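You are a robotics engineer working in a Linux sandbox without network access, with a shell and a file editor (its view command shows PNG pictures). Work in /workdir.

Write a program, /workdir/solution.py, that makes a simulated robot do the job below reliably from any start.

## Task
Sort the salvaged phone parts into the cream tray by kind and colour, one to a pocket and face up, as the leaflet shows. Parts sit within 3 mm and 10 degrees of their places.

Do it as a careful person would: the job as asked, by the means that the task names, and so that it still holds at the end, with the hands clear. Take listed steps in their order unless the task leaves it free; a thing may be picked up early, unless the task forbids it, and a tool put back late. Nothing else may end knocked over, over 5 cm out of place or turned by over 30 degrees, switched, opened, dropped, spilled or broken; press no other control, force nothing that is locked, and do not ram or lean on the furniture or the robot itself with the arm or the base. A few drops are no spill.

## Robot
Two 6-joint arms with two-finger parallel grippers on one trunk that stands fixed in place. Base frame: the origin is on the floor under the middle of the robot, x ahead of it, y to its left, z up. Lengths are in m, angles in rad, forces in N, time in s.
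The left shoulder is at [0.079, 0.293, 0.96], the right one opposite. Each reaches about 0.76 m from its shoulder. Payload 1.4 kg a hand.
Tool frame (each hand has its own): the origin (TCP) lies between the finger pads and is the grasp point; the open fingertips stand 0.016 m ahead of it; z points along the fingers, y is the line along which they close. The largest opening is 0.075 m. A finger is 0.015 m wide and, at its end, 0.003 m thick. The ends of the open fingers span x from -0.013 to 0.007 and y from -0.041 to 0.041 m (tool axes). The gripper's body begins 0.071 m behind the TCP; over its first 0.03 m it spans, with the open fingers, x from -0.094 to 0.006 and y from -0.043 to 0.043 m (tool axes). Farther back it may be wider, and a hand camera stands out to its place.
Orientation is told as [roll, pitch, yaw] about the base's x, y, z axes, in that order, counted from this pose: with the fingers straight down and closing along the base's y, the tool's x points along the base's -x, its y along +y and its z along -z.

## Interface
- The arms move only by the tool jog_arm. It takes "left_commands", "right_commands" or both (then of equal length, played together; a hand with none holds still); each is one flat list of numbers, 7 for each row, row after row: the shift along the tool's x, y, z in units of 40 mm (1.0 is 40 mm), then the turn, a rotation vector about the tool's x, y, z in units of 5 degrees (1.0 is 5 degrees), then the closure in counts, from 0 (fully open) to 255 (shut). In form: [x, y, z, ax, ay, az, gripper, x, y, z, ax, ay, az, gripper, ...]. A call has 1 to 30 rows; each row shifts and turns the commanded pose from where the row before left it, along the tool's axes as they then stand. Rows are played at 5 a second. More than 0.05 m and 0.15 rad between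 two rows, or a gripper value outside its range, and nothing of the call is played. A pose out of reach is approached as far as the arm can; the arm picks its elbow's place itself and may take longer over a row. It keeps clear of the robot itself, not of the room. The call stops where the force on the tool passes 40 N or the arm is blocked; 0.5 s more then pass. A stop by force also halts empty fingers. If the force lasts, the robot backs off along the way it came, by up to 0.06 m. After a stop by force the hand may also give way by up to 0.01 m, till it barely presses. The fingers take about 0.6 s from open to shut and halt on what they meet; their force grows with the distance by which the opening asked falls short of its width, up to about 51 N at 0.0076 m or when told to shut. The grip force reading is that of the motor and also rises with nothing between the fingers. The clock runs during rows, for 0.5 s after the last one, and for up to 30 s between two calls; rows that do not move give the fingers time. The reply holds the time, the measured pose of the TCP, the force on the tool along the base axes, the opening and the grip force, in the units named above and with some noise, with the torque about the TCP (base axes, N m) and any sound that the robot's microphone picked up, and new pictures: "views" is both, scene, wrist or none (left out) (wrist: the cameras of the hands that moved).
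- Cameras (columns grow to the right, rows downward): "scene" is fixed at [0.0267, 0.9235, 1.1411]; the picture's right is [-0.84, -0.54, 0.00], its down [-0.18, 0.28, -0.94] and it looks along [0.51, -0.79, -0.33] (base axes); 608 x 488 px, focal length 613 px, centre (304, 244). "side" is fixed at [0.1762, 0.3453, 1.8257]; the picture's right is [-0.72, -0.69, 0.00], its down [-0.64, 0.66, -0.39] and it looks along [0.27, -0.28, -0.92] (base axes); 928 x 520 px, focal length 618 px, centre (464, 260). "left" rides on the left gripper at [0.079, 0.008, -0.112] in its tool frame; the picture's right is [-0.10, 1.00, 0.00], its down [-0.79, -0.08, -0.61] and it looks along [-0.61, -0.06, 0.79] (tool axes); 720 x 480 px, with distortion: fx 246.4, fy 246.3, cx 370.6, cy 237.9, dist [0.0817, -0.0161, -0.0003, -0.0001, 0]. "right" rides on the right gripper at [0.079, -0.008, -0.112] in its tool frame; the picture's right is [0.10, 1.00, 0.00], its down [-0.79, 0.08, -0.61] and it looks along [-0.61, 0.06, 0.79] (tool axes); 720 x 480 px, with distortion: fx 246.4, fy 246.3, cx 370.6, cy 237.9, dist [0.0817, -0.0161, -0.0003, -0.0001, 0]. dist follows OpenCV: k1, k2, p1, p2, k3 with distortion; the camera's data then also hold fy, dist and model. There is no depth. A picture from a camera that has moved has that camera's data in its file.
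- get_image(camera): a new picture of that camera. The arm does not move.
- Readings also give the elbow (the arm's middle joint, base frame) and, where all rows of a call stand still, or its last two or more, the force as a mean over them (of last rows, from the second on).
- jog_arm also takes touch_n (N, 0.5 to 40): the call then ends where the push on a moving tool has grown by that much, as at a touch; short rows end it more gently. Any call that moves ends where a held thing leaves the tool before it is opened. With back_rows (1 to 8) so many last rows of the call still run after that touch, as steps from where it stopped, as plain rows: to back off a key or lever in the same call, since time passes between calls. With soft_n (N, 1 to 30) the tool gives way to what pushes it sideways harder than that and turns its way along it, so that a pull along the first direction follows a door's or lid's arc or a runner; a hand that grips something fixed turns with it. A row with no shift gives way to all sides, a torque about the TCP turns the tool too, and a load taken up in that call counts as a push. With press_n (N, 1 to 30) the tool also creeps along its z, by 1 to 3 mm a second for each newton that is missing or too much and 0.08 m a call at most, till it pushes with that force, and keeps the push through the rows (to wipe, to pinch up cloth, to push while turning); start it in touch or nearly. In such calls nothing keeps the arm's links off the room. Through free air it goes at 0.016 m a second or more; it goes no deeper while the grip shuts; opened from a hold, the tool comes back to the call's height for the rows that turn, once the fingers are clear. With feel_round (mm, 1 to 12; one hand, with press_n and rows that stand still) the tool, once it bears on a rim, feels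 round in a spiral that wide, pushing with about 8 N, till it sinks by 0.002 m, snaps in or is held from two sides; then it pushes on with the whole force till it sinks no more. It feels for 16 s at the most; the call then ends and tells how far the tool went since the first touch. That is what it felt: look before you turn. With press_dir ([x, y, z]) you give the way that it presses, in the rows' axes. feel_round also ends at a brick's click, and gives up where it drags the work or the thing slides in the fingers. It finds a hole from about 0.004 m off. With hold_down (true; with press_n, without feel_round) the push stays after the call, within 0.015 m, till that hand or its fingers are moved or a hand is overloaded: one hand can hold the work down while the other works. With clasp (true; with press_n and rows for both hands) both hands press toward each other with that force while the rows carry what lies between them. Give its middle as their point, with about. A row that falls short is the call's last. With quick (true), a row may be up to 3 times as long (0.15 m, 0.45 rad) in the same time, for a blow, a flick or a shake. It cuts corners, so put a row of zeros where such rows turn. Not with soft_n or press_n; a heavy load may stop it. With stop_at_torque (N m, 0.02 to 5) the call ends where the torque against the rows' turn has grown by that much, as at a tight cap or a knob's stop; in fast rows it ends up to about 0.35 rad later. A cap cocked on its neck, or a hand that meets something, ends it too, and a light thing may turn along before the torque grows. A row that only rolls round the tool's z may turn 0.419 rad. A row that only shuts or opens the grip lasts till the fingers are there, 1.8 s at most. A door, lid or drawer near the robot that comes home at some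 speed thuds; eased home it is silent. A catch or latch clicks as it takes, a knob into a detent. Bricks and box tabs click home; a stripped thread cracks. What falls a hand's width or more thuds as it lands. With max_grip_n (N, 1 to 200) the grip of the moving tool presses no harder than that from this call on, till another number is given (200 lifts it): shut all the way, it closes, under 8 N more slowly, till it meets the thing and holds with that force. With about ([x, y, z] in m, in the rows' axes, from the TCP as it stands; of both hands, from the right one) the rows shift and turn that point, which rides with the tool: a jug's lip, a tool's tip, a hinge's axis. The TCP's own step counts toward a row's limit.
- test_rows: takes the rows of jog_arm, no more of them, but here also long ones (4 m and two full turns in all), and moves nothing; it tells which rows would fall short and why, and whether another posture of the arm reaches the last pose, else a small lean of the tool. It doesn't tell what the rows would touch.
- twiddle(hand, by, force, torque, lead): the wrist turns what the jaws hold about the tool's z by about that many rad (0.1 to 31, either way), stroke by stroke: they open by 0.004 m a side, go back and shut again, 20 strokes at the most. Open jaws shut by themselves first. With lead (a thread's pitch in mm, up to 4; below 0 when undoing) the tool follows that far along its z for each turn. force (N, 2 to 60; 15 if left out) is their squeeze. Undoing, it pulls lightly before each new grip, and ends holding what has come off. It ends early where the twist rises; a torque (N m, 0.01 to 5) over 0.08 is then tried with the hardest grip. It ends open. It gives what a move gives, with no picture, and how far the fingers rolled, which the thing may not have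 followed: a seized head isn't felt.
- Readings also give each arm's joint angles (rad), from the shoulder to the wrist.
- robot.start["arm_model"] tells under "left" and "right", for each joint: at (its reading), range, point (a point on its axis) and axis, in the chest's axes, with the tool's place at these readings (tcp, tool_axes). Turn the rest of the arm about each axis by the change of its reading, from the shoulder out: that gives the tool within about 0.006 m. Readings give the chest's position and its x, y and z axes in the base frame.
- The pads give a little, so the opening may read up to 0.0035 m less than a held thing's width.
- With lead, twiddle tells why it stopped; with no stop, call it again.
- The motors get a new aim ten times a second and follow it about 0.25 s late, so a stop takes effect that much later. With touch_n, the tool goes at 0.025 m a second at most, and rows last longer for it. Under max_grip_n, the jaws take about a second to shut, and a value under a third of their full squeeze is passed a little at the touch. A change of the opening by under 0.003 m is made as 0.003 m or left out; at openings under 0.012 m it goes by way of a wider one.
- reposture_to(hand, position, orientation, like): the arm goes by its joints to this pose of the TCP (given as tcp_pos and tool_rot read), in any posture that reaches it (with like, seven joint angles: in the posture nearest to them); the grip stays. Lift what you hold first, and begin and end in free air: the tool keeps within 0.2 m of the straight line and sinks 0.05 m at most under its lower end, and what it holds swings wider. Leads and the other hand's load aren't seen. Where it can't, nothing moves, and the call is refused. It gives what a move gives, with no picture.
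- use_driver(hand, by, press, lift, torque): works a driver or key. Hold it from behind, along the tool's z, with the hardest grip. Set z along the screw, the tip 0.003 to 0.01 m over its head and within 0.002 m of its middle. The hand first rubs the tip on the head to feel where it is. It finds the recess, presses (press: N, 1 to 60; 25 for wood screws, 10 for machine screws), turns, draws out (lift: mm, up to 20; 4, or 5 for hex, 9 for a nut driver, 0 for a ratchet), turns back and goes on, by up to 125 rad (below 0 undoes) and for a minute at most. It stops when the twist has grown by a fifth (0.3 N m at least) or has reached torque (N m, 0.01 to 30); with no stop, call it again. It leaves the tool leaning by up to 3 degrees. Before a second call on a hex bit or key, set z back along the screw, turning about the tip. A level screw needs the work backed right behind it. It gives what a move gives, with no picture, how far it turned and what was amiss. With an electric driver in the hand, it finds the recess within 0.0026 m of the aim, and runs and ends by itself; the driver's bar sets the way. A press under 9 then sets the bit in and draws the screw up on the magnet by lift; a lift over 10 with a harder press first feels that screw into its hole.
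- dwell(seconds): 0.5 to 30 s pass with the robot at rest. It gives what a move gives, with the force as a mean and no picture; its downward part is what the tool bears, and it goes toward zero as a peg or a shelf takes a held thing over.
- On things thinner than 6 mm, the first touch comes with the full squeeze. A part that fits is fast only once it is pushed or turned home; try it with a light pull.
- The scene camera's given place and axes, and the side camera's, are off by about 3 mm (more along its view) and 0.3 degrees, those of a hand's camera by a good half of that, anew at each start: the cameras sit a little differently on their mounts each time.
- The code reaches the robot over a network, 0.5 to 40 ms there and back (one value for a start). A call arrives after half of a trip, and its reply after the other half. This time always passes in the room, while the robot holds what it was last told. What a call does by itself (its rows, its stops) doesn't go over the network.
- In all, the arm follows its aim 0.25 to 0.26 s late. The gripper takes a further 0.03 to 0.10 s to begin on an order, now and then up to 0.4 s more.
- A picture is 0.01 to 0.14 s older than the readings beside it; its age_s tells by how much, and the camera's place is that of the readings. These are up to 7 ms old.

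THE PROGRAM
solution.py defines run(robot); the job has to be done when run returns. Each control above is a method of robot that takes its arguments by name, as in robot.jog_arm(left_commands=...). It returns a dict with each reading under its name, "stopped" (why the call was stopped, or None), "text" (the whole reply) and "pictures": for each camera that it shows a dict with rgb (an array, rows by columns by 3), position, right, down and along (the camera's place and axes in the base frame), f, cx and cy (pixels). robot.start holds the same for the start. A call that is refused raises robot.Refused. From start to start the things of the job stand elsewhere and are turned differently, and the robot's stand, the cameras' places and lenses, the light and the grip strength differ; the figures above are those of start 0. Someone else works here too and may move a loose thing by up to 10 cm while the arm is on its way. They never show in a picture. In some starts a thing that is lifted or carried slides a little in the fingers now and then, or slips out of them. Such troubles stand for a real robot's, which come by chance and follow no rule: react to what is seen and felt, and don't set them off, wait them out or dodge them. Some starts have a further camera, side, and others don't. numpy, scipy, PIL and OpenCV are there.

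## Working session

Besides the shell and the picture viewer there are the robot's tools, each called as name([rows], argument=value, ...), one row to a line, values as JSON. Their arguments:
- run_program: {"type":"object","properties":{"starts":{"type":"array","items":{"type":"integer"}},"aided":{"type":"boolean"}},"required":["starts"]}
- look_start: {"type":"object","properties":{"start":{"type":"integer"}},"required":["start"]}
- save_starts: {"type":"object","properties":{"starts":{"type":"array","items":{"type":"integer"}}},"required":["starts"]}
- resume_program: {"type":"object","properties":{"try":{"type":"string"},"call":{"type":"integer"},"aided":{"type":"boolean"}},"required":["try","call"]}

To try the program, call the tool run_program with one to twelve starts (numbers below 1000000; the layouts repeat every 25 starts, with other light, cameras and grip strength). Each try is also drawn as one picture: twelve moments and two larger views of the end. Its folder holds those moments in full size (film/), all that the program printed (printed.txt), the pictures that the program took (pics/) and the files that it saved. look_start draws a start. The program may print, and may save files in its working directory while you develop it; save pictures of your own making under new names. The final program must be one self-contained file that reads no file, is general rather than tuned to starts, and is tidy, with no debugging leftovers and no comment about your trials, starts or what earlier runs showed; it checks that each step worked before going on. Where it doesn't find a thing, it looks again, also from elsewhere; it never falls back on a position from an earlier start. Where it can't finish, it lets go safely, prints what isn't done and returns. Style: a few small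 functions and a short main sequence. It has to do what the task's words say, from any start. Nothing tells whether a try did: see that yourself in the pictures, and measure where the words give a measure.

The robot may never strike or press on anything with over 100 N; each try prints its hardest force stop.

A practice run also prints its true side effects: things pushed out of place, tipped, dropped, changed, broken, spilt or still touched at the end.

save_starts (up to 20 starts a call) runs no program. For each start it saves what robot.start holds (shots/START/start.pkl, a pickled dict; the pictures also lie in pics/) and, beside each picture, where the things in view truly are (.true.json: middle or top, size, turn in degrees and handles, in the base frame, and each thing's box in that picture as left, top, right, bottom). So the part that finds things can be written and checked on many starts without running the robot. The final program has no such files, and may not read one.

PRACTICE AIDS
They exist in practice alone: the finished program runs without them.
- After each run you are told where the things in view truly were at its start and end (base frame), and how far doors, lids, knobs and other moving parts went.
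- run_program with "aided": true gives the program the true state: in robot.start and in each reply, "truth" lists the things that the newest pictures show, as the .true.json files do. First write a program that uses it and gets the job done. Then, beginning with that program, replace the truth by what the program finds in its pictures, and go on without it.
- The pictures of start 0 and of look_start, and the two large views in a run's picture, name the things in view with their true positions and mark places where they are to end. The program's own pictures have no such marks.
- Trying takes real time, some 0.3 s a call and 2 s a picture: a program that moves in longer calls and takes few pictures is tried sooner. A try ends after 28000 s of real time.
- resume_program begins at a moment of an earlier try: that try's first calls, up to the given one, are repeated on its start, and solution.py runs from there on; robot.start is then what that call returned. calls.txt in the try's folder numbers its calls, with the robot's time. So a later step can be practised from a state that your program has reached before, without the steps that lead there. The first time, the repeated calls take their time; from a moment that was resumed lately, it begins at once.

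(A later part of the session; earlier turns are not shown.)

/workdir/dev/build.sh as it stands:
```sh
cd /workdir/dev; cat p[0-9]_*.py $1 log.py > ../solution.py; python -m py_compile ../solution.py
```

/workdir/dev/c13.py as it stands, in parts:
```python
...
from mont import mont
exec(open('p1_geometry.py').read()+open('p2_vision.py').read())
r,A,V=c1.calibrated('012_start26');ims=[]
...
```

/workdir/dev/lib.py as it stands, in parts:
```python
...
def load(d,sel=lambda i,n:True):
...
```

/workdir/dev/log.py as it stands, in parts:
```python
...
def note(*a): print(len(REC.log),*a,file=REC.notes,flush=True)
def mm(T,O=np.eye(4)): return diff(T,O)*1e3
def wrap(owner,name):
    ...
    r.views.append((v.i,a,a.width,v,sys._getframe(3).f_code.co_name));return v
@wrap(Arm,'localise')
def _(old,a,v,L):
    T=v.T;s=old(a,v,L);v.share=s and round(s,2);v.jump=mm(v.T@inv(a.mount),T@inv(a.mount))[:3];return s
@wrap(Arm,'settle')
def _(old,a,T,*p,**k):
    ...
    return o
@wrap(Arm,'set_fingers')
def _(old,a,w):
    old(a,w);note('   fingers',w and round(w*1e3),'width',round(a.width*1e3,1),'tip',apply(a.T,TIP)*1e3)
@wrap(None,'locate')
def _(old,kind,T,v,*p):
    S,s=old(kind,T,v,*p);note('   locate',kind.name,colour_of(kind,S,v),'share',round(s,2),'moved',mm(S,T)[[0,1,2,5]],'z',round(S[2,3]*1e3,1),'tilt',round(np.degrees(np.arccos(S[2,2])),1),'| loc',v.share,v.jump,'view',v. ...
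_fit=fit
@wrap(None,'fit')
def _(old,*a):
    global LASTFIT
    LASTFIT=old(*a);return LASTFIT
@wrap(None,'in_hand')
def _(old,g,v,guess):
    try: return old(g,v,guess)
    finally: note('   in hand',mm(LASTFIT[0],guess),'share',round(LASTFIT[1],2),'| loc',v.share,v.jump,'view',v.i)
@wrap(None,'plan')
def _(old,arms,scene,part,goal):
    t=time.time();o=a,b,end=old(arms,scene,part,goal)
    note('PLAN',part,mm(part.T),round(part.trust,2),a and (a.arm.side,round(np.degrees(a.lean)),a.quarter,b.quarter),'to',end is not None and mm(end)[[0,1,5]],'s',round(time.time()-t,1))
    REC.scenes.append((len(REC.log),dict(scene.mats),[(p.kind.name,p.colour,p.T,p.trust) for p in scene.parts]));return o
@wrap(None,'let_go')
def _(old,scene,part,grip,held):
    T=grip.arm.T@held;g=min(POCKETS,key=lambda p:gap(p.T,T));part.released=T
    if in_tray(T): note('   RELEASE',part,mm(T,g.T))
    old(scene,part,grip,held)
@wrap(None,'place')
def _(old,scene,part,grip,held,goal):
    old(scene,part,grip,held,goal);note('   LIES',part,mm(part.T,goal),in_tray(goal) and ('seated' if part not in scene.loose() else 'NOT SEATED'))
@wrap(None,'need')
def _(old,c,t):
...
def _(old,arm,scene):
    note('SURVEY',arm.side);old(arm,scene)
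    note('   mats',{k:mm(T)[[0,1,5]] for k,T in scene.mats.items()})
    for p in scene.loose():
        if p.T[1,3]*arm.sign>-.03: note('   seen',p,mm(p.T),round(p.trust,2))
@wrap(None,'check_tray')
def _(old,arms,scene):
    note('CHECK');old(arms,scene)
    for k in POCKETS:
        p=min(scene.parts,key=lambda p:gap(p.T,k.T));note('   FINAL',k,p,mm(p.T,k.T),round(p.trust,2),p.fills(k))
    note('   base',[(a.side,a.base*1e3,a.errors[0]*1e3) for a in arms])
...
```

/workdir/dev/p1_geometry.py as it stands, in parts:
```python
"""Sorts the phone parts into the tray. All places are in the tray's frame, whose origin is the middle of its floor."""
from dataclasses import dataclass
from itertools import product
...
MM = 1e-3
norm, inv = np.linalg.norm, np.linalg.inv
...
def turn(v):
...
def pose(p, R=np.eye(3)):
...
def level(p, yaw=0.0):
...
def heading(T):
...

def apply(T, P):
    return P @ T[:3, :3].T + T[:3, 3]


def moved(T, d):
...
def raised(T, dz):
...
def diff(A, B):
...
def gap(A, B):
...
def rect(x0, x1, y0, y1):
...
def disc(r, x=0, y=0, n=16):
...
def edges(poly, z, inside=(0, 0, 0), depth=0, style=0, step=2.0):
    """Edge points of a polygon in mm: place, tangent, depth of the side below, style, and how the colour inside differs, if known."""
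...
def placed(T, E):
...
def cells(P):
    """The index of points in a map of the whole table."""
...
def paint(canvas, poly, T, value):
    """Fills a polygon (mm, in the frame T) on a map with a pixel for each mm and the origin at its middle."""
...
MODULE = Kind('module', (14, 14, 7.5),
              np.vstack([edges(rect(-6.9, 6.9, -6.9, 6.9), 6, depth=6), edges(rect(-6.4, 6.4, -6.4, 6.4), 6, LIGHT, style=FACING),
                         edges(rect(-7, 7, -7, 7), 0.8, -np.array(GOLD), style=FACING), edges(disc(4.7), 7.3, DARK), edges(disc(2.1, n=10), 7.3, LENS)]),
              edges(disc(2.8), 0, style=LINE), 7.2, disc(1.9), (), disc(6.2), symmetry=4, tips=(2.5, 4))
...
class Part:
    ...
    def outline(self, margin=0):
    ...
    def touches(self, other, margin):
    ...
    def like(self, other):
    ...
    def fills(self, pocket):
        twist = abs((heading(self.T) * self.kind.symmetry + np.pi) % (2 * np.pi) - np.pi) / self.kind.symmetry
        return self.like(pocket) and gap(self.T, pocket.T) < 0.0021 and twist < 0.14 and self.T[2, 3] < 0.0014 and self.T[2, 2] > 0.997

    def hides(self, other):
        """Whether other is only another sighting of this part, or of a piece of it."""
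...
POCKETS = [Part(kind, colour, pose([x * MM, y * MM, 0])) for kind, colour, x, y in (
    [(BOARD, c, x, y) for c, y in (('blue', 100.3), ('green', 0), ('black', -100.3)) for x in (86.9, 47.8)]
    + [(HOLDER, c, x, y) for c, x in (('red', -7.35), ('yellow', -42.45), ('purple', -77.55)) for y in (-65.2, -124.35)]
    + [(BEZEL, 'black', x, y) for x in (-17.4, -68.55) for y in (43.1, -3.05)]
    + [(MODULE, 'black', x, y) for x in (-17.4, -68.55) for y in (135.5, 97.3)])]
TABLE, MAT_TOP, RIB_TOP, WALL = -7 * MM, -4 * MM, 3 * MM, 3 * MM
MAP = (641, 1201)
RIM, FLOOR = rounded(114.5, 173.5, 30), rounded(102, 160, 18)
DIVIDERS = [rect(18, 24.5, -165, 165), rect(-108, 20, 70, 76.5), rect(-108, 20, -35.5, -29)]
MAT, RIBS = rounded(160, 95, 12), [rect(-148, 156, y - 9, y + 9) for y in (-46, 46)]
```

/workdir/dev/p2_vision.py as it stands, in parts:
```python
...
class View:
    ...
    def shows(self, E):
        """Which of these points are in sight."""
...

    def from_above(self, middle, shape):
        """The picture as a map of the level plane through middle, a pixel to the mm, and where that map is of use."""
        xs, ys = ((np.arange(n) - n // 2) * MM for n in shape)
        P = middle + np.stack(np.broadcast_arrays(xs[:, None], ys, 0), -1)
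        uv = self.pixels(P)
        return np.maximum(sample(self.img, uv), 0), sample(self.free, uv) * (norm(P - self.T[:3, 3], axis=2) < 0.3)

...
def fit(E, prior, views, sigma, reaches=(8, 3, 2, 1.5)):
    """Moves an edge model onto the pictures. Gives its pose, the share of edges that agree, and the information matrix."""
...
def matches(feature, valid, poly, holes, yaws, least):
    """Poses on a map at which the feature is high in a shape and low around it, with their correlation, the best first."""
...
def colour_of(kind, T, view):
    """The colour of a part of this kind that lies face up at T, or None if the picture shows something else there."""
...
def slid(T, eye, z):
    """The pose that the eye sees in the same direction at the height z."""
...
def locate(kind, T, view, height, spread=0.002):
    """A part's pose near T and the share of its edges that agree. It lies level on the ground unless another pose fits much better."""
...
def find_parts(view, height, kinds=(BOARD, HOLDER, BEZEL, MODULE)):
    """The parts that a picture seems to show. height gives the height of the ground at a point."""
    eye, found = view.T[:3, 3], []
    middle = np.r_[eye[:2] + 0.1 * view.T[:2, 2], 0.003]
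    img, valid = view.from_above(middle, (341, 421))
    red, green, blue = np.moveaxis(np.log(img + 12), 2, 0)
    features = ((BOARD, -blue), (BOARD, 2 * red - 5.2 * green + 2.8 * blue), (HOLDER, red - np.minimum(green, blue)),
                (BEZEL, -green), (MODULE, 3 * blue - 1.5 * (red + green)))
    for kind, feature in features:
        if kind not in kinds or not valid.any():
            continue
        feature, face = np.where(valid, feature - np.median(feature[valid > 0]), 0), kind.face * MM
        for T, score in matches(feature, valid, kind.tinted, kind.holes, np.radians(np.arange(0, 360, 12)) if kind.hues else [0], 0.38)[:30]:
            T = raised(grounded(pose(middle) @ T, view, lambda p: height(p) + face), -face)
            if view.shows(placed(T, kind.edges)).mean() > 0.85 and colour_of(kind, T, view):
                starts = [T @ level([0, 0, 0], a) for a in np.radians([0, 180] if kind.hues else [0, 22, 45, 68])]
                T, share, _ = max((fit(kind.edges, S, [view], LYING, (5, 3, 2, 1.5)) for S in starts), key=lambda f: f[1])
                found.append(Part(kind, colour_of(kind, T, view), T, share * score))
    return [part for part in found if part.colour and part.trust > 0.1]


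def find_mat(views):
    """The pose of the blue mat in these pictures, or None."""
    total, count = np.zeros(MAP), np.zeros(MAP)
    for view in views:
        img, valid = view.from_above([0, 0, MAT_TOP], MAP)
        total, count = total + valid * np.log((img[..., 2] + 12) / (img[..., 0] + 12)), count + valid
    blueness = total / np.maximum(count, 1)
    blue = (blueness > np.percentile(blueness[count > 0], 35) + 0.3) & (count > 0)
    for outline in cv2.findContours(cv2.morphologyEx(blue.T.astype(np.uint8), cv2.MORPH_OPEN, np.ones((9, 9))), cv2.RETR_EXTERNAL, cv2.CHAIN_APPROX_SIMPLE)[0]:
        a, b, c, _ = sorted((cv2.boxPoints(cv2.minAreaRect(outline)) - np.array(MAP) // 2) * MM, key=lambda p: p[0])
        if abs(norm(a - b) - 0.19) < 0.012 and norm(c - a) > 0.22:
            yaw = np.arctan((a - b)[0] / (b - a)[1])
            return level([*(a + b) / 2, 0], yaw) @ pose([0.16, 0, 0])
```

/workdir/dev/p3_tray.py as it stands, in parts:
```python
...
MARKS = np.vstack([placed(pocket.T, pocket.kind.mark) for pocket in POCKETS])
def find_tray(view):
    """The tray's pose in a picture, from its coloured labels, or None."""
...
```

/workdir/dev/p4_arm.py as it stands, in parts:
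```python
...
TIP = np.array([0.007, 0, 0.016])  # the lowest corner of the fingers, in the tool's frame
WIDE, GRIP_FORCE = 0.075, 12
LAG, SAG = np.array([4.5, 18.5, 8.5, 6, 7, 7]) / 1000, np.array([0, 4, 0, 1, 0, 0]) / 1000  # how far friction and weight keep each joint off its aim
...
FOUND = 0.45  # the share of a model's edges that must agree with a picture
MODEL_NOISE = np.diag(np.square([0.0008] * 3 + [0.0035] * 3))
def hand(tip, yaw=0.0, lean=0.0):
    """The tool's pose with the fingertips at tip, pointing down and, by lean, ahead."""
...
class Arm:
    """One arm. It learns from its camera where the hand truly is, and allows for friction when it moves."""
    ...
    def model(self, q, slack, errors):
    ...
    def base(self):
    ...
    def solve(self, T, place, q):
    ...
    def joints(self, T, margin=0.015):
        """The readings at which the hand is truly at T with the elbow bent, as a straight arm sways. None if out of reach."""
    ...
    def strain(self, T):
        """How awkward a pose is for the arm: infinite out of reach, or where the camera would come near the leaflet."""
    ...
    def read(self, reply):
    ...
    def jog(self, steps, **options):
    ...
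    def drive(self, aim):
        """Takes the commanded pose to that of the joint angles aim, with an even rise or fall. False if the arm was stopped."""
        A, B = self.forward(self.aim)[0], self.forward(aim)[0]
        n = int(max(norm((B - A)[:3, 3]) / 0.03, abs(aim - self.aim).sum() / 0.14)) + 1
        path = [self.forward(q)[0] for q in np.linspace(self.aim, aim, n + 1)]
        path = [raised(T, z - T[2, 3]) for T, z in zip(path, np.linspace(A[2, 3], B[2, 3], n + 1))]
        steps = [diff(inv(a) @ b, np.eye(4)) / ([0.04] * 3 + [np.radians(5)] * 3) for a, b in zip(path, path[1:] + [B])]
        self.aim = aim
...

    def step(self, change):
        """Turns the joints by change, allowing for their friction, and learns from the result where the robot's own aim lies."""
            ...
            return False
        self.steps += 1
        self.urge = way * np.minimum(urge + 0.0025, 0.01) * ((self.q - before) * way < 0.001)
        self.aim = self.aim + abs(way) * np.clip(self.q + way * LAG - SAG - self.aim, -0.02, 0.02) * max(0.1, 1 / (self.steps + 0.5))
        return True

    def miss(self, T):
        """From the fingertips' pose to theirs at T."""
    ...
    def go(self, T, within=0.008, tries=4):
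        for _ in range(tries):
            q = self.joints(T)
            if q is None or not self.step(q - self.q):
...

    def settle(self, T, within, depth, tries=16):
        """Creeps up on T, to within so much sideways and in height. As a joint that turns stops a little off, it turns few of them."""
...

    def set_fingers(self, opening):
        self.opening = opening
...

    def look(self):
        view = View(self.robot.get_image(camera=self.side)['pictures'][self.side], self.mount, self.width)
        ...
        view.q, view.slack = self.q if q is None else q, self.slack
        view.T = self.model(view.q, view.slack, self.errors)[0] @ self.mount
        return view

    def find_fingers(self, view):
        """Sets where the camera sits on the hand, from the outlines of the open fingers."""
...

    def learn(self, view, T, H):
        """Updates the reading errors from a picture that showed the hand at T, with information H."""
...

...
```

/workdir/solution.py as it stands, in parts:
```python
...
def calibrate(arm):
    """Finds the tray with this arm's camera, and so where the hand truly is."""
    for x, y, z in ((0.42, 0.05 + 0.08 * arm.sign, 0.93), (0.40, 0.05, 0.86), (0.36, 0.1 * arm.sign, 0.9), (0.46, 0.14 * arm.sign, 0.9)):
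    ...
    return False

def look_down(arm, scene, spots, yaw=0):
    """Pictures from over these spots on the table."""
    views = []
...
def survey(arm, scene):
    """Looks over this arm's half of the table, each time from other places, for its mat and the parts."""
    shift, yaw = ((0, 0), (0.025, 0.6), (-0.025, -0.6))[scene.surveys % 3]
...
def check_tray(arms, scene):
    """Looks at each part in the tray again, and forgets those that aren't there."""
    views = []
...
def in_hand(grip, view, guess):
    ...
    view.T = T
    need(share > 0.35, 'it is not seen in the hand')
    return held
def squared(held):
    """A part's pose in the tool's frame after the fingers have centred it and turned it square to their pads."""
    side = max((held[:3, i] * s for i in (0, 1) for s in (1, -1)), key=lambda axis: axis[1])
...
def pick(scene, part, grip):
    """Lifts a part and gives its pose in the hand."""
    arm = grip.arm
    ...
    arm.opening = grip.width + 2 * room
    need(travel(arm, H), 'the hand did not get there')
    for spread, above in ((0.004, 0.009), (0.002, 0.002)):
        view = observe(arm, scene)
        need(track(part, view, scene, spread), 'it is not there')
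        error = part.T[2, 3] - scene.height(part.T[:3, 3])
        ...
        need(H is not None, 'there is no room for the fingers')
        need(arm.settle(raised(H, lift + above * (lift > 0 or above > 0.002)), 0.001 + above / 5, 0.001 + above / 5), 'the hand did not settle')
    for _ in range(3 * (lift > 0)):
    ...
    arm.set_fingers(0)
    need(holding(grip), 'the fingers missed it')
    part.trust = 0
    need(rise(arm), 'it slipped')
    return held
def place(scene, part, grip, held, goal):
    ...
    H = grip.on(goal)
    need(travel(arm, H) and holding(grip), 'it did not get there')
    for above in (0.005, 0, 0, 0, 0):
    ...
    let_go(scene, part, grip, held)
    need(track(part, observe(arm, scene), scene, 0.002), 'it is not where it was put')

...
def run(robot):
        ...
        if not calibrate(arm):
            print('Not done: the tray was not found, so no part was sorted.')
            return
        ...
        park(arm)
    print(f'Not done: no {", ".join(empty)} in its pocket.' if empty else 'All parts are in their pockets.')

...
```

```bash
cd /workdir/dev; python - <<'E'
def sub(f,a,b):
    s=open(f).read();assert a in s,(f,a);open(f,'w').write(s.replace(a,b,1))
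def cut(f,a,b,new):
    s=open(f).read();i=s.index(a);j=s.index(b,i) if b else len(s);open(f,'w').write(s[:i]+new+s[j:])
sub('p1_geometry.py',"All places are in the tray's frame, whose origin is the middle of its floor.","All places are told from the middle of the tray's floor, where it is first seen.")
sub('p1_geometry.py',"twist = abs((heading(self.T) * self","twist = abs((heading(inv(pocket.T) @ self.T) * self")
sub('p1_geometry.py',"def apply(T, P):","def flattened(T, z=0):\n    return level([*T[:2, 3], z], heading(T))\n\n\ndef apply(T, P):")
sub('p2_vision.py',"    def from_above(self","""    def steepness(self, P):
        \"\"\"The sine of the angle at which the camera looks down on points.\"\"\"
        sight = self.T[:3, 3] - P
        return sight[..., 2] / norm(sight, axis=-1)

    def from_above(self""")
sub('p2_vision.py',"> 0.85 and colour_of(kind, T, view):","> 0.85 and view.steepness(T[:3, 3]) > 0.42 and colour_of(kind, T, view):")
sub('p2_vision.py',"    blueness = total / np.maximum(count, 1)\n","    if not count.any():\n        return None\n    blueness = total / np.maximum(count, 1)\n")
open('p3_tray.py','a').write('''

def refind_tray(view, tray, pockets, landmarks):
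    """The pose of a tray that has been shifted, from the dark labels and parts on its floor, or None."""
    img, valid = view.from_above(tray[:3, 3], (441, 561))
    brightness = np.log(img.min(2) + 25)
    feature = np.where(valid, np.minimum(brightness - cv2.medianBlur(np.uint8(brightness * 40), 61) / 40, 0), 0)
    yaws = heading(tray) + np.radians(np.arange(-36, 37, 3))
    for T, _ in matches(feature, np.ones_like(valid), FLOOR, pockets, yaws, 0.02)[:3]:
        T, share, _ = fit(placed(inv(tray), landmarks), pose(tray[:3, 3]) @ T, [view], [0.003, 0.003, 0.001, 0.005, 0.005, 0.025], (12, 5, 3, 2, 1.5))
        if share > 0.55 and view.shows(placed(T @ inv(tray), landmarks)).sum() > 80:
            return flattened(T)
''')
f='p4_arm.py'
sub(f,"n = int(max(norm((B - A)[:3, 3]) / 0.03, ","n = int(max(gap(A, B) / 0.03, abs(A - B)[2, 3] / 0.012, ")
cut(f,"        self.steps += 1","        return True",'''        turned = (self.q - before) * way > 0.001
        self.steps, self.urge = self.steps + 1, way * np.minimum(urge + 0.003, 0.018) * ~turned
        self.aim = self.aim + turned * np.clip(self.q + way * LAG - SAG - self.aim, -0.02, 0.02) * max(0.12, 1 / (self.steps + 0.5))
''')
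sub(f,"        view.T = self.model(view.q, view.slack, self.errors)[0] @ self.mount\n","        view.T = self.fix @ self.reckoned(view) @ self.mount\n")
sub(f,"    def look(self):","    def reckoned(self, view):\n        return self.model(view.q, view.slack, self.errors)[0]\n\n    def look(self):")
cut(f,"    def learn(self",None,'''    def sight(self, view, landmarks):
        """The hand's pose by the landmarks in a picture, the share of them that agree (None if few are in sight) and the information."""
        centre, steepness = pose((view.T @ inv(self.mount))[:3, 3]), view.steepness(landmarks[:, :3]) * view.shows(landmarks)
        landmarks = landmarks[steepness > np.clip(np.sort(steepness)[-80], 0.25, 0.4)]
        if len(landmarks) < 40:
            return None, None, None
        T, share, H = fit(placed(inv(centre), landmarks), centre, [view], [0.0025] * 3 + [0.008] * 3, (12, 5, 3, 2, 1.5))
        return centre @ inv(T) @ view.T @ inv(self.mount), share, H

    def learn(self, view, seen, H):
        """Updates the reading errors from a picture that showed the hand's pose with information H. False if they can't explain it."""
        noise, errors = inv(H + np.eye(6)) + MODEL_NOISE, self.errors
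        for _ in range(4):
            F = self.model(view.q, view.slack, errors)[0]
            J = np.array([diff(self.model(view.q, view.slack, errors + d)[0], F) * 1e5 for d in np.eye(16) * 1e-5]).T
            surprise, weight = diff(seen, F) + J @ (errors - self.errors), inv(J @ self.doubt @ J.T + noise)
            gain = self.doubt @ J.T @ weight
            before, errors = errors, self.errors + gain @ surprise
            if abs(errors - before).max() < 0.005:
                break
        if surprise @ weight @ surprise > 40:
            return False
        self.errors, self.doubt = errors, self.doubt - gain @ J @ self.doubt
        return True

    def adopt(self, view, seen, H):
        """Takes the hand's pose from a picture, as far as that tells it better than the readings."""
        F = self.reckoned(view)
        T = moved(F, np.linalg.solve(H + inv(MODEL_NOISE) / 2, H @ diff(seen, F)))
        view.T, self.fix = T @ self.mount, T @ inv(F)
''')
sub(f,"        for _ in range(tries):\n            q = self.joints(T)","        if gap(T, self.T) > 0.05:\n            self.fix = np.eye(4)\n        for _ in range(tries):\n            q = self.joints(T)")
cut(f,"    def set_fingers","    def reckoned",'''    def shut(self):
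        self.opening = 0
        self.jog([np.zeros(6)], max_grip_n=GRIP_FORCE)

    def open(self, by):
        self.opening = min(self.width + by, WIDE)
        self.jog([np.zeros(6)])

''')
E
cat > p5_scene.py <<'E'


# ---------------------------------------------------------------- what is known of the table

SURE = 0.25
WORK_AREA = 0.5  # how far to either side of the tray parts are looked for


class Scene:
    def __init__(self):
        self.tray, self.pockets = np.eye(4), [replace(pocket) for pocket in POCKETS]
        self.parts, self.phantoms, self.mats, self.surveys = [], [], {}, 0
        self.draw_ground()

    def draw_ground(self):
        self.ground = np.full(MAP, TABLE, np.float32)
        layers = [(poly, T, z) for T in self.mats.values() for poly, z in ((MAT, MAT_TOP), (RIBS[0], RIB_TOP), (RIBS[1], RIB_TOP))]
        layers += [(RIM, self.tray, 0.01), (FLOOR, self.tray, 0)] + [(poly, self.tray, 0.008) for poly in DIVIDERS]
        for pocket in self.pockets:
            x, y = np.array(pocket.kind.size[:2]) / 2
            layers += [(rect(-x - 3, x + 3, -y - 3, y + 3), pocket.T, WALL), (rect(-x - 1, x + 1, -y - 1, y + 1), pocket.T, 0)]
        for poly, T, z in layers:
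            paint(self.ground, poly, T, z)

    def height(self, p):
        return self.ground[cells(p)]

    def in_tray(self, T):
        return (abs((inv(self.tray) @ T)[:2, 3]) < RIM.max(0) * MM).all()

    def move_tray(self, T):
        for thing in self.pockets + [part for part in self.parts if self.in_tray(part.T)]:
            thing.T = T @ inv(self.tray) @ thing.T
        self.tray = T
        self.draw_ground()

    def notice(self, view):
        """Adds the parts in a picture. Of two in one place the better sighting stays, and of each sort only the best are taken as sure."""
        seen = [part for part in find_parts(view, self.height) if abs(part.T[1, 3]) < WORK_AREA
                and not any(part.like(phantom) and gap(part.T, phantom.T) < 0.01 and part.trust < 0.3 for phantom in self.phantoms)]
        loose = self.loose()
        self.parts = [part for part in self.parts if part not in loose]
        for part in sorted(loose + seen, key=lambda part: -part.trust):
            if not any(other.hides(part) for other in self.parts):
                if sum(map(part.like, self.parts)) >= sum(map(part.like, POCKETS)):
                    part.trust = min(part.trust, SURE)
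                self.parts.append(part)

    def heights(self, without):
        """The ground with the other parts on it."""
        heights = self.ground.copy()
        for part in sorted(self.parts, key=lambda part: part.T[2, 3] + part.kind.size[2] * MM):
            if part is not without and part.trust > SURE:
                x, y, z = part.kind.size
                paint(heights, part.outline(), part.T, part.T[2, 3] + z * MM + norm(part.T[2, :2] * [x, y]) * MM / 2)
        return np.maximum(heights, self.ground)

    def rooms(self, T):
        """How far beside a part the fingers may come down. In the tray they must not get outside a pocket's walls."""
        return (0.002,) if self.in_tray(T) else (0.005, 0.003)

    def filling(self, pocket):
        return next((part for part in self.parts if part.trust > SURE and part.fills(pocket)), None)

    def loose(self):
        seated = [self.filling(pocket) for pocket in self.pockets]
        return [part for part in self.parts if part not in seated]

    def in_the_way(self, part, pocket):
        """A loose part that lies on this part or its pocket, or close beside them."""
        return next((other for other in self.loose() if other is not part and other.trust > SURE and (
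            other.touches(pocket, 6) or other.touches(part, 6) and other.kind.size[2] > part.kind.size[2])), None)

    def landmarks(self):
        pairs = [(self.filling(pocket), pocket) for pocket in self.pockets]
        return np.vstack([placed(part.T, part.kind.edges[::3]) if part else placed(pocket.T, pocket.kind.mark) for part, pocket in pairs])

    def dark_patches(self):
        """The outlines of the labels and parts in the pockets, in the tray's frame."""
        shapes = [pocket.kind.tinted if self.filling(pocket) else pocket.kind.mark[:, :2] / MM for pocket in self.pockets]
        return [shape + pocket.T[:2, 3] / MM for shape, pocket in zip(shapes, POCKETS)]
E
sed -i 's/^from dataclasses import dataclass$/from dataclasses import dataclass, replace/' p1_geometry.py
cat > p6_plan.py <<'E'


# ---------------------------------------------------------------- choosing grips

HOVER = 0.03
LEANS = np.radians([0, 8, 16, 22, 27, 32, 36, 39, 43, 50])
RESTS = sorted(product((-0.17, -0.1, -0.03), np.arange(-0.36, 0.4, 0.035)), key=lambda p: abs(p[1]) + 2 * p[0])  # where parts may wait


@dataclass
class Grip:
    arm: Arm
    kind: Kind
    lean: float
    quarter: int  # quarter turns of the hand against the part

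    @property
    def width(self):
        return self.kind.size[1 - self.quarter % 2] * MM

    def on(self, T, slide=0):
        """The hand's pose on a part at T, with the middle of what the slanting fingertips touch at the part's gripping point."""
        kind, across = self.kind, self.quarter % 2
        rise = (1.5 - max(kind.tips[0], -1) + (kind is MODULE) * 4) * MM
        ahead = (min(rise / np.tan(self.lean + 0.07), 0.015 * np.cos(self.lean)) - rise * np.tan(self.lean)) / 2
        if kind is MODULE or T[2, 2] > 0.97:
            middle = np.array([0, 0, kind.size[2] * MM / 2])
            T = level(apply(T, middle) - middle, heading(T))
        point = level(np.r_[kind.grip_at, 0] * np.eye(3)[across] * MM, self.quarter * np.pi / 2)
        return T @ point @ hand([slide - ahead, 0, kind.tips[0] * MM], 0, self.lean)

    def headroom(self, heights, H, room):
        """The least height of the fingers over what lies under them, as they close from room beside the part."""
        t, u, v = np.meshgrid([0, 0.06, 0.15, 0.3, 0.5, 0.8], np.linspace(0, 1, 12), np.linspace(0, 1, 7))
        x, y = 0.008 - u * (0.017 + 0.022 * t), self.width / 2 + 0.001 + v * (room + 0.003 + 0.0055 * t)
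        P = apply(H, np.vstack([np.stack([x, side * y, 0.016 - 0.03 * t], -1).reshape(-1, 3) for side in (1, -1)]))
        return (P[:, 2] - heights[cells(P)]).min()

    def around(self, T, heights, rooms):
        """For picking a part up: a price, the hand's pose, how far what lies there holds the hand up, and the room beside each finger."""
        options = []
        for room, slide in product(rooms, (0, -0.003, 0.003)):
            H = self.on(T, slide)
            lift = max(0, -self.headroom(heights, H, room))
            too_high = max(0, apply(inv(T) @ raised(H, lift), TIP)[2] - self.kind.tips[1] * MM)
            options.append((100 * lift + 1000 * too_high + 150 * (0.005 - room) + 100 * abs(slide), H, lift, room))
        return min(options, key=lambda option: option[0])


def hovering(H):
    return raised(H, max(0, HOVER - apply(H, TIP)[2]))


def grips(arms, kind, T, surroundings=None, across=False):
    """The grips with which a part can be set down at T or, given its surroundings, picked up there, with their prices."""
    found = {}
    for arm, lean, quarter in product(arms, LEANS, range(0, 4, 1 if across or kind.symmetry > 1 else 2)):
        grip = Grip(arm, kind, lean, quarter)
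        if (strain := arm.strain(grip.on(T))) < np.inf and arm.strain(hovering(grip.on(T))) < np.inf:
            key = arm, lean, quarter * (kind.symmetry == 1)
            price = strain + lean ** 2 / 2 + 6 * max(0, lean - 0.55) ** 2 + 0.1 * arm.parked + key[2] % 2
            price += grip.around(T, *surroundings)[0] if surroundings else 0
            found[key] = min(found.get(key, (np.inf,)), (price, grip), key=lambda f: f[0])
    return found


def link(picks, places):
    """The cheapest way to carry a part: its price, and the grips as they stand to the part at the two ends."""
    ways = [(picks[key][0] + places[key][0], picks[key][1], places[key][1]) for key in picks if key in places]
    return min(ways, key=lambda way: way[0], default=(np.inf, None, None))


def free_rests(heights):
    """Level places with room around them, on the table or a mat."""
    around = (np.c_[disc(0.034, n=60), np.zeros(60)] * np.linspace(0, 1, 12)[:, None, None]).reshape(-1, 3)
    grounds = [(p, heights[cells(around + [*p, 0])]) for p in RESTS]
    return [pose([*p, z[0]]) for p, z in grounds if np.ptp(z) < MM and z[0] < -2 * MM]


def plan(arms, scene, part, pocket):
    """The next move toward a pocket, or aside if that is None: two grips and where it ends. Where one grip won't do, it ends on the table."""
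    kind, heights = part.kind, scene.heights(part)
    here = heights, scene.rooms(part.T)
    across = kind.symmetry == 1 and min((price for price, _ in grips(arms, kind, part.T, here).values()), default=np.inf) > 2.5
    picks, places = grips(arms, kind, part.T, here, across), grips(arms, kind, pocket.T) if pocket else {}
    best = *link(picks, places), pocket
    rests = [T for T in free_rests(heights) if gap(T, part.T) > 0.03 and (pocket or abs(T[1, 3]) > 0.07)]
    for tried, rest in enumerate(sorted(rests, key=lambda T: 0 if pocket else gap(T, part.T) + T[0, 3])[:8]):
        if best[0] < 5 + tried or not picks:
            break
        for yaw in np.radians(range(0, 360 // kind.symmetry, 45)):
            spot = replace(part, T=rest @ level([0, 0, 0], yaw))
            there = grips(arms, kind, spot.T, None, across)
            price, *first = link(picks, there)
            best = min(best, (price + (link(there, places)[0] if pocket else 0), *first, spot), key=lambda way: way[0])
    return best[1:]
E
cat > p7_moves.py <<'E'


# ---------------------------------------------------------------- looking

def rise(arm):
    if apply(arm.T, TIP)[2] > HOVER - 0.008:
        return True
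    if arm.joints(hovering(arm.T)) is None:
        return arm.step(np.array([0, -0.07, 0.02, 0, 0, 0]))
    return arm.go(hovering(arm.T))


def travel(arm, H):
    return rise(arm) and arm.go(hovering(H), 0.006)


def park(arm):
    if not arm.parked:
        rise(arm)
        arm.parked = arm.go(hand(arm.base + [0.3, 0.45 * arm.sign, 0.86]), 0.03)


def take_turn(arms, arm):
    for other in arms:
        if other is not arm:
            park(other)
    arm.parked = False


def observe(arm, scene):
    """A picture, placed by the tray if that is in sight. What the arm's errors can't explain is a shift of the tray."""
    view = arm.look()
    seen, share, H = arm.sight(view, scene.landmarks())
    if share is not None and share < FOUND and view.T[2, 3] > 0.07:
        T = refind_tray(view, scene.tray, scene.dark_patches(), scene.landmarks())
        if T is not None:
            scene.move_tray(T)
            seen, share, H = arm.sight(view, scene.landmarks())
    view.placed = share is not None and share > FOUND
    if view.placed:
        if not arm.learn(view, seen, H):
            shift = flattened(arm.reckoned(view)) @ inv(flattened(seen))
            scene.move_tray(shift @ scene.tray)
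            seen = shift @ seen
        arm.adopt(view, seen, H)
    return view


def track(part, view, scene, spread):
    """Updates a part's pose from a close picture. False if it isn't there. Colours are faint at a flat angle."""
    T, share = locate(part.kind, part.T, view, scene.height, spread)
    colour = colour_of(part.kind, T, view)
    if colour == part.colour and share > 0.42 or share > 0.55 and (colour is None or view.steepness(T[:3, 3]) < 0.55):
        part.T, part.trust = T, share * 0.8
        return True
    return False


def calibrate(arm):
    """Finds the tray with this arm's camera, and so where the hand truly is."""
    for x, y, z in ((0.42, 0.05 + 0.08 * arm.sign, 0.93), (0.40, 0.05, 0.86), (0.36, 0.1 * arm.sign, 0.9), (0.46, 0.14 * arm.sign, 0.9)):
        arm.go(hand(arm.base + [x, y, z], 0, 0.15), 0.02)
        view = arm.look()
        T = find_tray(view) if arm.find_fingers(view) else None
        if T is not None:
            view.T = inv(T) @ view.T
            seen, share, H = arm.sight(view, MARKS)
            if share and share > FOUND and arm.learn(view, seen, H):
                return True
    return False


def look_down(arm, scene, spots, yaw=0):
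    """Pictures from over these spots on the table."""
    views = []
    for x, y in spots:
        H = min((hand([x, y, 0.06], yaw, lean) for lean in LEANS), key=lambda H: arm.strain(H) + H[0, 2])
        if arm.strain(H) < np.inf and rise(arm) and arm.go(H, 0.012):
            views.append(observe(arm, scene))
    return views


def survey(arm, scene):
    """Looks over this arm's half of the table, each time from other places, for its mat and the parts."""
    shift, yaw = ((0, 0), (0.025, 0.6), (-0.025, -0.6))[scene.surveys % 3]
    rows = enumerate((0.03, 0.2, 0.36) if arm.sign > 0 else (-0.09, -0.26, -0.42))
    spots = [(x, y + shift) for k, y in rows for x in np.linspace(-0.15 - shift, 0.63 + arm.base[0] if k else 0.04, 4 if k else 3)[::(-1) ** k]]
    views = look_down(arm, scene, spots, yaw)
    mat = find_mat(views)
    if mat is not None:
        scene.mats[arm.side] = mat
        scene.draw_ground()
    for view in views:
        scene.notice(view)


def search_table(arms, scene):
    loose = scene.loose()
    scene.parts = [part for part in scene.parts if part not in loose]
    for arm in sorted(arms, key=lambda arm: arm.parked):
        take_turn(arms, arm)
        survey(arm, scene)
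    scene.surveys += 1


def check_tray(arms, scene):
    """Looks at each part in the tray again, and forgets those that aren't there."""
    views = []
    for arm in sorted(arms, key=lambda arm: arm.parked):
        take_turn(arms, arm)
        spots = [apply(scene.tray, np.array([x, y, 0]))[:2] for y in ((0.11, 0.02) if arm.sign > 0 else (-0.1,)) for x in (-0.07, 0.04)]
        views += look_down(arm, scene, spots)
    for part in [part for part in scene.parts if scene.in_tray(part.T)]:
        clear = [view for view in views if view.placed and view.shows(placed(part.T, part.kind.edges)).mean() > 0.9]
        if not any(track(part, view, scene, 0.002) for view in sorted(clear, key=lambda view: gap(view.T, part.T))[:2]):
            scene.parts.remove(part)


# ---------------------------------------------------------------- moving parts

class Failed(Exception):
    pass


def need(condition, trouble):
    if not condition:
        raise Failed(trouble)


def holding(grip):
    return grip.arm.opening == 0 and abs(grip.arm.width - grip.width + 0.001) < 0.003


def in_hand(grip, view, guess):
    """The held part's pose in the tool's frame. It is looked for farther off if it seems to have slid."""
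    view = copy(view)
    view.T, fits = grip.arm.mount, []
    for spread in (1, 4):
        sigma = np.array([0.001, 0.0005 / spread, 0.001, 0.015, 0.04, 0.015]) * spread
        fits.append(fit(grip.kind.edges, guess, [view], sigma, (5 * spread, 5, 3, 2, 1.5)))
    held, share, _ = fits[int(fits[1][1] > fits[0][1] + 0.1)]
    need(share > 0.35, 'it is not seen in the hand')
    return held


def squared(held):
    """A part's pose in the tool's frame after the fingers have centred it and turned it square to their pads."""
    side = max((held[:3, i] * s for i in (0, 1) for s in (1, -1)), key=lambda axis: axis[1])
    return pose(held[:3, 3] * [1, 0, 1], turn(np.cross(side, [0, 1, 0])) @ held[:3, :3])


def pick(scene, part, grip):
    """Lifts a part and gives its pose in the hand."""
    arm = grip.arm
    _, H, lift, room = grip.around(part.T, scene.heights(part), scene.rooms(part.T))
    arm.opening = grip.width + 2 * room
    need(travel(arm, H), 'the hand did not get there')
    for close in (False, True):
        need(track(part, observe(arm, scene), scene, 0.002 if close else 0.004), 'it is not there')
        error = part.T[2, 3] - scene.height(part.T[:3, 3])
        if abs(error) < 0.004 and part.T[2, 2] > 0.997 and not scene.in_tray(part.T):
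            part.T, arm.fix = raised(part.T, -error), raised(arm.fix, -error)
        _, H, lift, _ = grip.around(part.T, scene.heights(part), [room])
        above, within = (0.003 * (lift > 0), 0.0003 + room / 4) if close else (0.01, 0.003)
        need(arm.settle(raised(H, lift + above), within, 0.001 + above / 5), 'the hand did not settle')
    for _ in range(3 * (lift > 0)):
        arm.go(raised(H, lift - 0.002 * (part.kind is not MODULE)), tries=1)
        if arm.miss(H)[2] + lift > -0.001:
            break
    held = squared(inv(arm.T) @ part.T)
    arm.shut()
    need(holding(grip), 'the fingers missed it')
    part.trust = 0
    need(rise(arm), 'it slipped')
    return held


def place(scene, part, grip, held, goal):
    """Lets the held part go as low over its goal as the fingers can, and looks how it lies."""
    arm, exact = grip.arm, goal in scene.pockets
    for _ in range(3):
        H = grip.on(goal.T)
        need(travel(arm, H) and holding(grip), 'it did not get there')
        view = observe(arm, scene)
        if gap(grip.on(goal.T), H) < 0.01:
            break
    need(view.placed or not exact, 'the tray is not seen')
    held, R = in_hand(grip, view, held), grip.on(goal.T)[:3, :3]
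    for above in (0.005, 0, 0, 0, 0):
        H = pose(goal.T[:3, 3] - R @ held[:3, 3], R)
        lowest = apply(H @ held, np.c_[part.outline() * MM, np.zeros(24)])[:, 2].min() - goal.T[2, 3]
        H = raised(H, max(-grip.headroom(scene.heights(part), H, 0.003), -lowest) + 0.0015)
        there = norm(arm.miss(H)[:2]) < (0.001 if exact else 0.005) and arm.miss(H)[2] > -0.0025
        if there:
            break
        arm.settle(raised(H, above), 0.0006 + above / 5 if exact else 0.003, 0.0013 + above / 5)
        need(holding(grip), 'it slipped')
        if exact:
            observe(arm, scene)
    need(there, 'the hand did not settle')
    let_go(scene, part, arm, held)
    need(track(part, observe(arm, scene), scene, 0.002), 'it is not where it was put')


def let_go(scene, part, arm, held):
    part.T = flattened(arm.T @ held, scene.height((arm.T @ held)[:3, 3]))
    arm.open(0.007)
    rise(arm)


def put_down(scene, part, grip):
    """Sets down what the hand still holds, at a free place if it can get to one."""
    arm, heights = grip.arm, scene.heights(part)
    poses = [grip.on(T @ level([0, 0, 0], yaw)) for T in free_rests(heights)[:6] for yaw in np.radians(range(0, 360, 45))]
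    H = min(poses, key=arm.strain, default=arm.T)
    if arm.strain(H) < np.inf:
        travel(arm, H)
    arm.settle(raised(arm.T, 0.003 - grip.headroom(heights, arm.T, 0.003)), 0.005, 0.002)
    let_go(scene, part, arm, inv(grip.on(np.eye(4))))


def carry(arms, scene, part, pocket):
    """Takes a part one move toward its pocket. After a mishap it lets go safely and finds out where things are."""
    first, last, goal = plan(arms, scene, part, pocket)
    doubtful = part.trust < 0.3
    if first:
        arm = first.arm
        take_turn(arms, arm)
        try:
            return place(scene, part, last, pick(scene, part, first), goal)
        except Failed as trouble:
            print(f'Trouble with a {part}: {trouble}.')
        if arm.opening == 0 and arm.width > 0.005 and part.trust == 0:
            put_down(scene, part, last)
        elif arm.opening == 0:
            arm.open(max(0.007, first.width + 0.004 - arm.width))
        rise(arm)
        if track(part, observe(arm, scene), scene, 0.004):
            return
    scene.parts.remove(part)
    if doubtful:
        scene.phantoms.append(part)
    else:
        search_table(arms, scene)


def fill(arms, scene, pocket):
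    part = None
    for _ in range(8):
        if scene.filling(pocket) or scene.surveys > 12:
            return
        if part not in scene.loose():
            alike = [part for part in scene.loose() if part.like(pocket)]
            part = min(alike, key=lambda part: gap(part.T, pocket.T) - 20 * min(part.trust, 0.33), default=None)
        if part is None:
            search_table(arms, scene)
        elif other := scene.in_the_way(part, pocket):
            carry(arms, scene, other, None)
        else:
            carry(arms, scene, part, pocket)


def run(robot):
    scene, arms = Scene(), [Arm(robot, side) for side in ('left', 'right')]
    for arm in arms:
        take_turn(arms, arm)
        if not calibrate(arm):
            print('Not done: the tray was not found, so no part was sorted.')
            return
        survey(arm, scene)
    scene.surveys += 1
    for _ in range(3):
        for pocket in scene.pockets:
            fill(arms, scene, pocket)
        check_tray(arms, scene)
        empty = [str(pocket) for pocket in scene.pockets if not scene.filling(pocket)]
        if not empty:
            break
    for arm in arms:
        park(arm)
    print(f'Not done: no {", ".join(empty)} in its pocket.' if empty else 'All parts are in their pockets.')
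E
sed -i 's/^from dataclasses import dataclass, replace$/from copy import copy\nfrom dataclasses import dataclass, replace/' p1_geometry.py
python - <<'E'
def sub(f,a,b):
    s=open(f).read();assert a in s,(f,a);open(f,'w').write(s.replace(a,b,1))
def cut(f,a,b,new):
    s=open(f).read();i=s.index(a);j=s.index(b,i) if b else len(s);open(f,'w').write(s[:i]+new+s[j:])
f='log.py'
cut(f,"@wrap(Arm,'localise')","@wrap(Arm,'settle')",'''@wrap(Arm,'sight')
def _(old,a,v,L):
    o=old(a,v,L);v.share=o[1] and round(float(o[1]),2);v.jump='' if o[0] is None else mm(o[0],a.reckoned(v))[:3];return o
@wrap(Scene,'move_tray')
def _(old,s,T):
    note('TRAY MOVED',mm(T));old(s,T)
@wrap(None,'refind_tray')
def _(old,*a):
    t=time.time();o=old(*a);note('   refind',o is not None,'share',a[0].share,round(time.time()-t,1),'s view',a[0].i);return o
@wrap(None,'observe')
def _(old,a,s):
    v=old(a,s)
    if sys._getframe(2).f_code.co_name=='place': note('   obs',v.share,v.jump)
    return v
''')
cut(f,"@wrap(Arm,'set_fingers')","@wrap(None,'locate')",'''@wrap(Arm,'shut')
def _(old,a):
    old(a);note('   shut',round(a.width*1e3,1),'tip',apply(a.T,TIP)*1e3)
''')
sub(f,"np.arccos(S[2,2])","np.arccos(min(1,S[2,2]))")
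cut(f,"@wrap(None,'fit')","@wrap(None,'plan')",'''@wrap(None,'fit')
def _(old,*a):
    global FITS
    FITS=FITS[-1:]+[old(*a)];return FITS[-1]
FITS=[]
@wrap(None,'in_hand')
def _(old,g,v,guess):
    try: return old(g,v,guess)
    finally: note('   in hand',mm(FITS[0][0],guess),round(FITS[0][1],2),'wide',mm(FITS[1][0],guess)[[0,2,4]],round(FITS[1][1],2),'view',v.i)
''')
sub(f,"mm(end)[[0,1,5]]","mm(end.T)[[0,1,5]]")
cut(f,"@wrap(None,'let_go')","@wrap(None,'need')",'''@wrap(None,'let_go')
def _(old,scene,part,arm,held):
    T=arm.T@held;g=min(scene.pockets,key=lambda p:gap(p.T,T))
    if scene.in_tray(T): note('   RELEASE',part,mm(T,g.T),'tip z',round(apply(arm.T,TIP)[2]*1e3,1))
    old(scene,part,arm,held)
@wrap(None,'place')
def _(old,scene,part,grip,held,goal):
    old(scene,part,grip,held,goal);note('   LIES',part,mm(part.T,goal.T),scene.in_tray(goal.T) and ('seated' if part not in scene.loose() else 'NOT SEATED'))
''')
sub(f,"if p.T[1,3]*arm.sign>-.03:","if p.T[1,3]*arm.sign>-.03 and p.trust>.15:")
sub(f,"    for k in POCKETS:","    for k in scene.pockets:")
sub(f,"dict(scene.mats),","dict(scene.mats),scene.tray,")
E
sh build.sh; cat > h1.py <<'E'
from lib import *
V=load('020*',lambda i,n:i in(510,512,606,608,627,629,631,657,698,700,1127,1689,1703))
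sc=Scene()
for v in V:
    t=time.time();T=refind_tray(v,sc.tray,sc.dark_patches(),sc.landmarks());print(v.i,v.T[:3,3]*1e3,None if T is None else diff(T,np.eye(4))*1e3,round(time.time()-t,1))
E
python h1.py
```

```text
510 [-223.3   34.3  186.6] None 0.8
512 [-163.4   36.7  162.5] [-0.   0.   0.   0.   0.  -0.1] 0.7
606 [-131.7   16.7  195.4] [-23.3  12.7   0.    0.    0.   19.9] 0.7
608 [-75.9 -22.1 110.3] [-22.2  14.1   0.    0.    0.   22.5] 0.7
627 [-243.8 -116.2  174.6] None 0.7
629 [-159.1 -133.1  151.7] [-26.7  15.3   0.    0.    0.   20.6] 0.7
631 [ -70.4 -145.2  119. ] None 0.7
657 [-162.6  134.7  137.1] None 0.7
698 [-196.3   61.4  176.3] [-24.6  13.    0.    0.    0.   21.2] 0.7
700 [-138.4   72.9  150.8] [-24.3  12.6   0.    0.    0.   19.4] 0.7
1127 [-283.7  -33.4  133.9] None 0.7
1689 [-131.8  -69.9  110.6] [ -92.5    1.2    0.     0.     0.  -319.1] 0.7
1703 [-130.3  -70.   110.8] [ -91.1   -0.     0.     0.     0.  -323.2] 0.7
```

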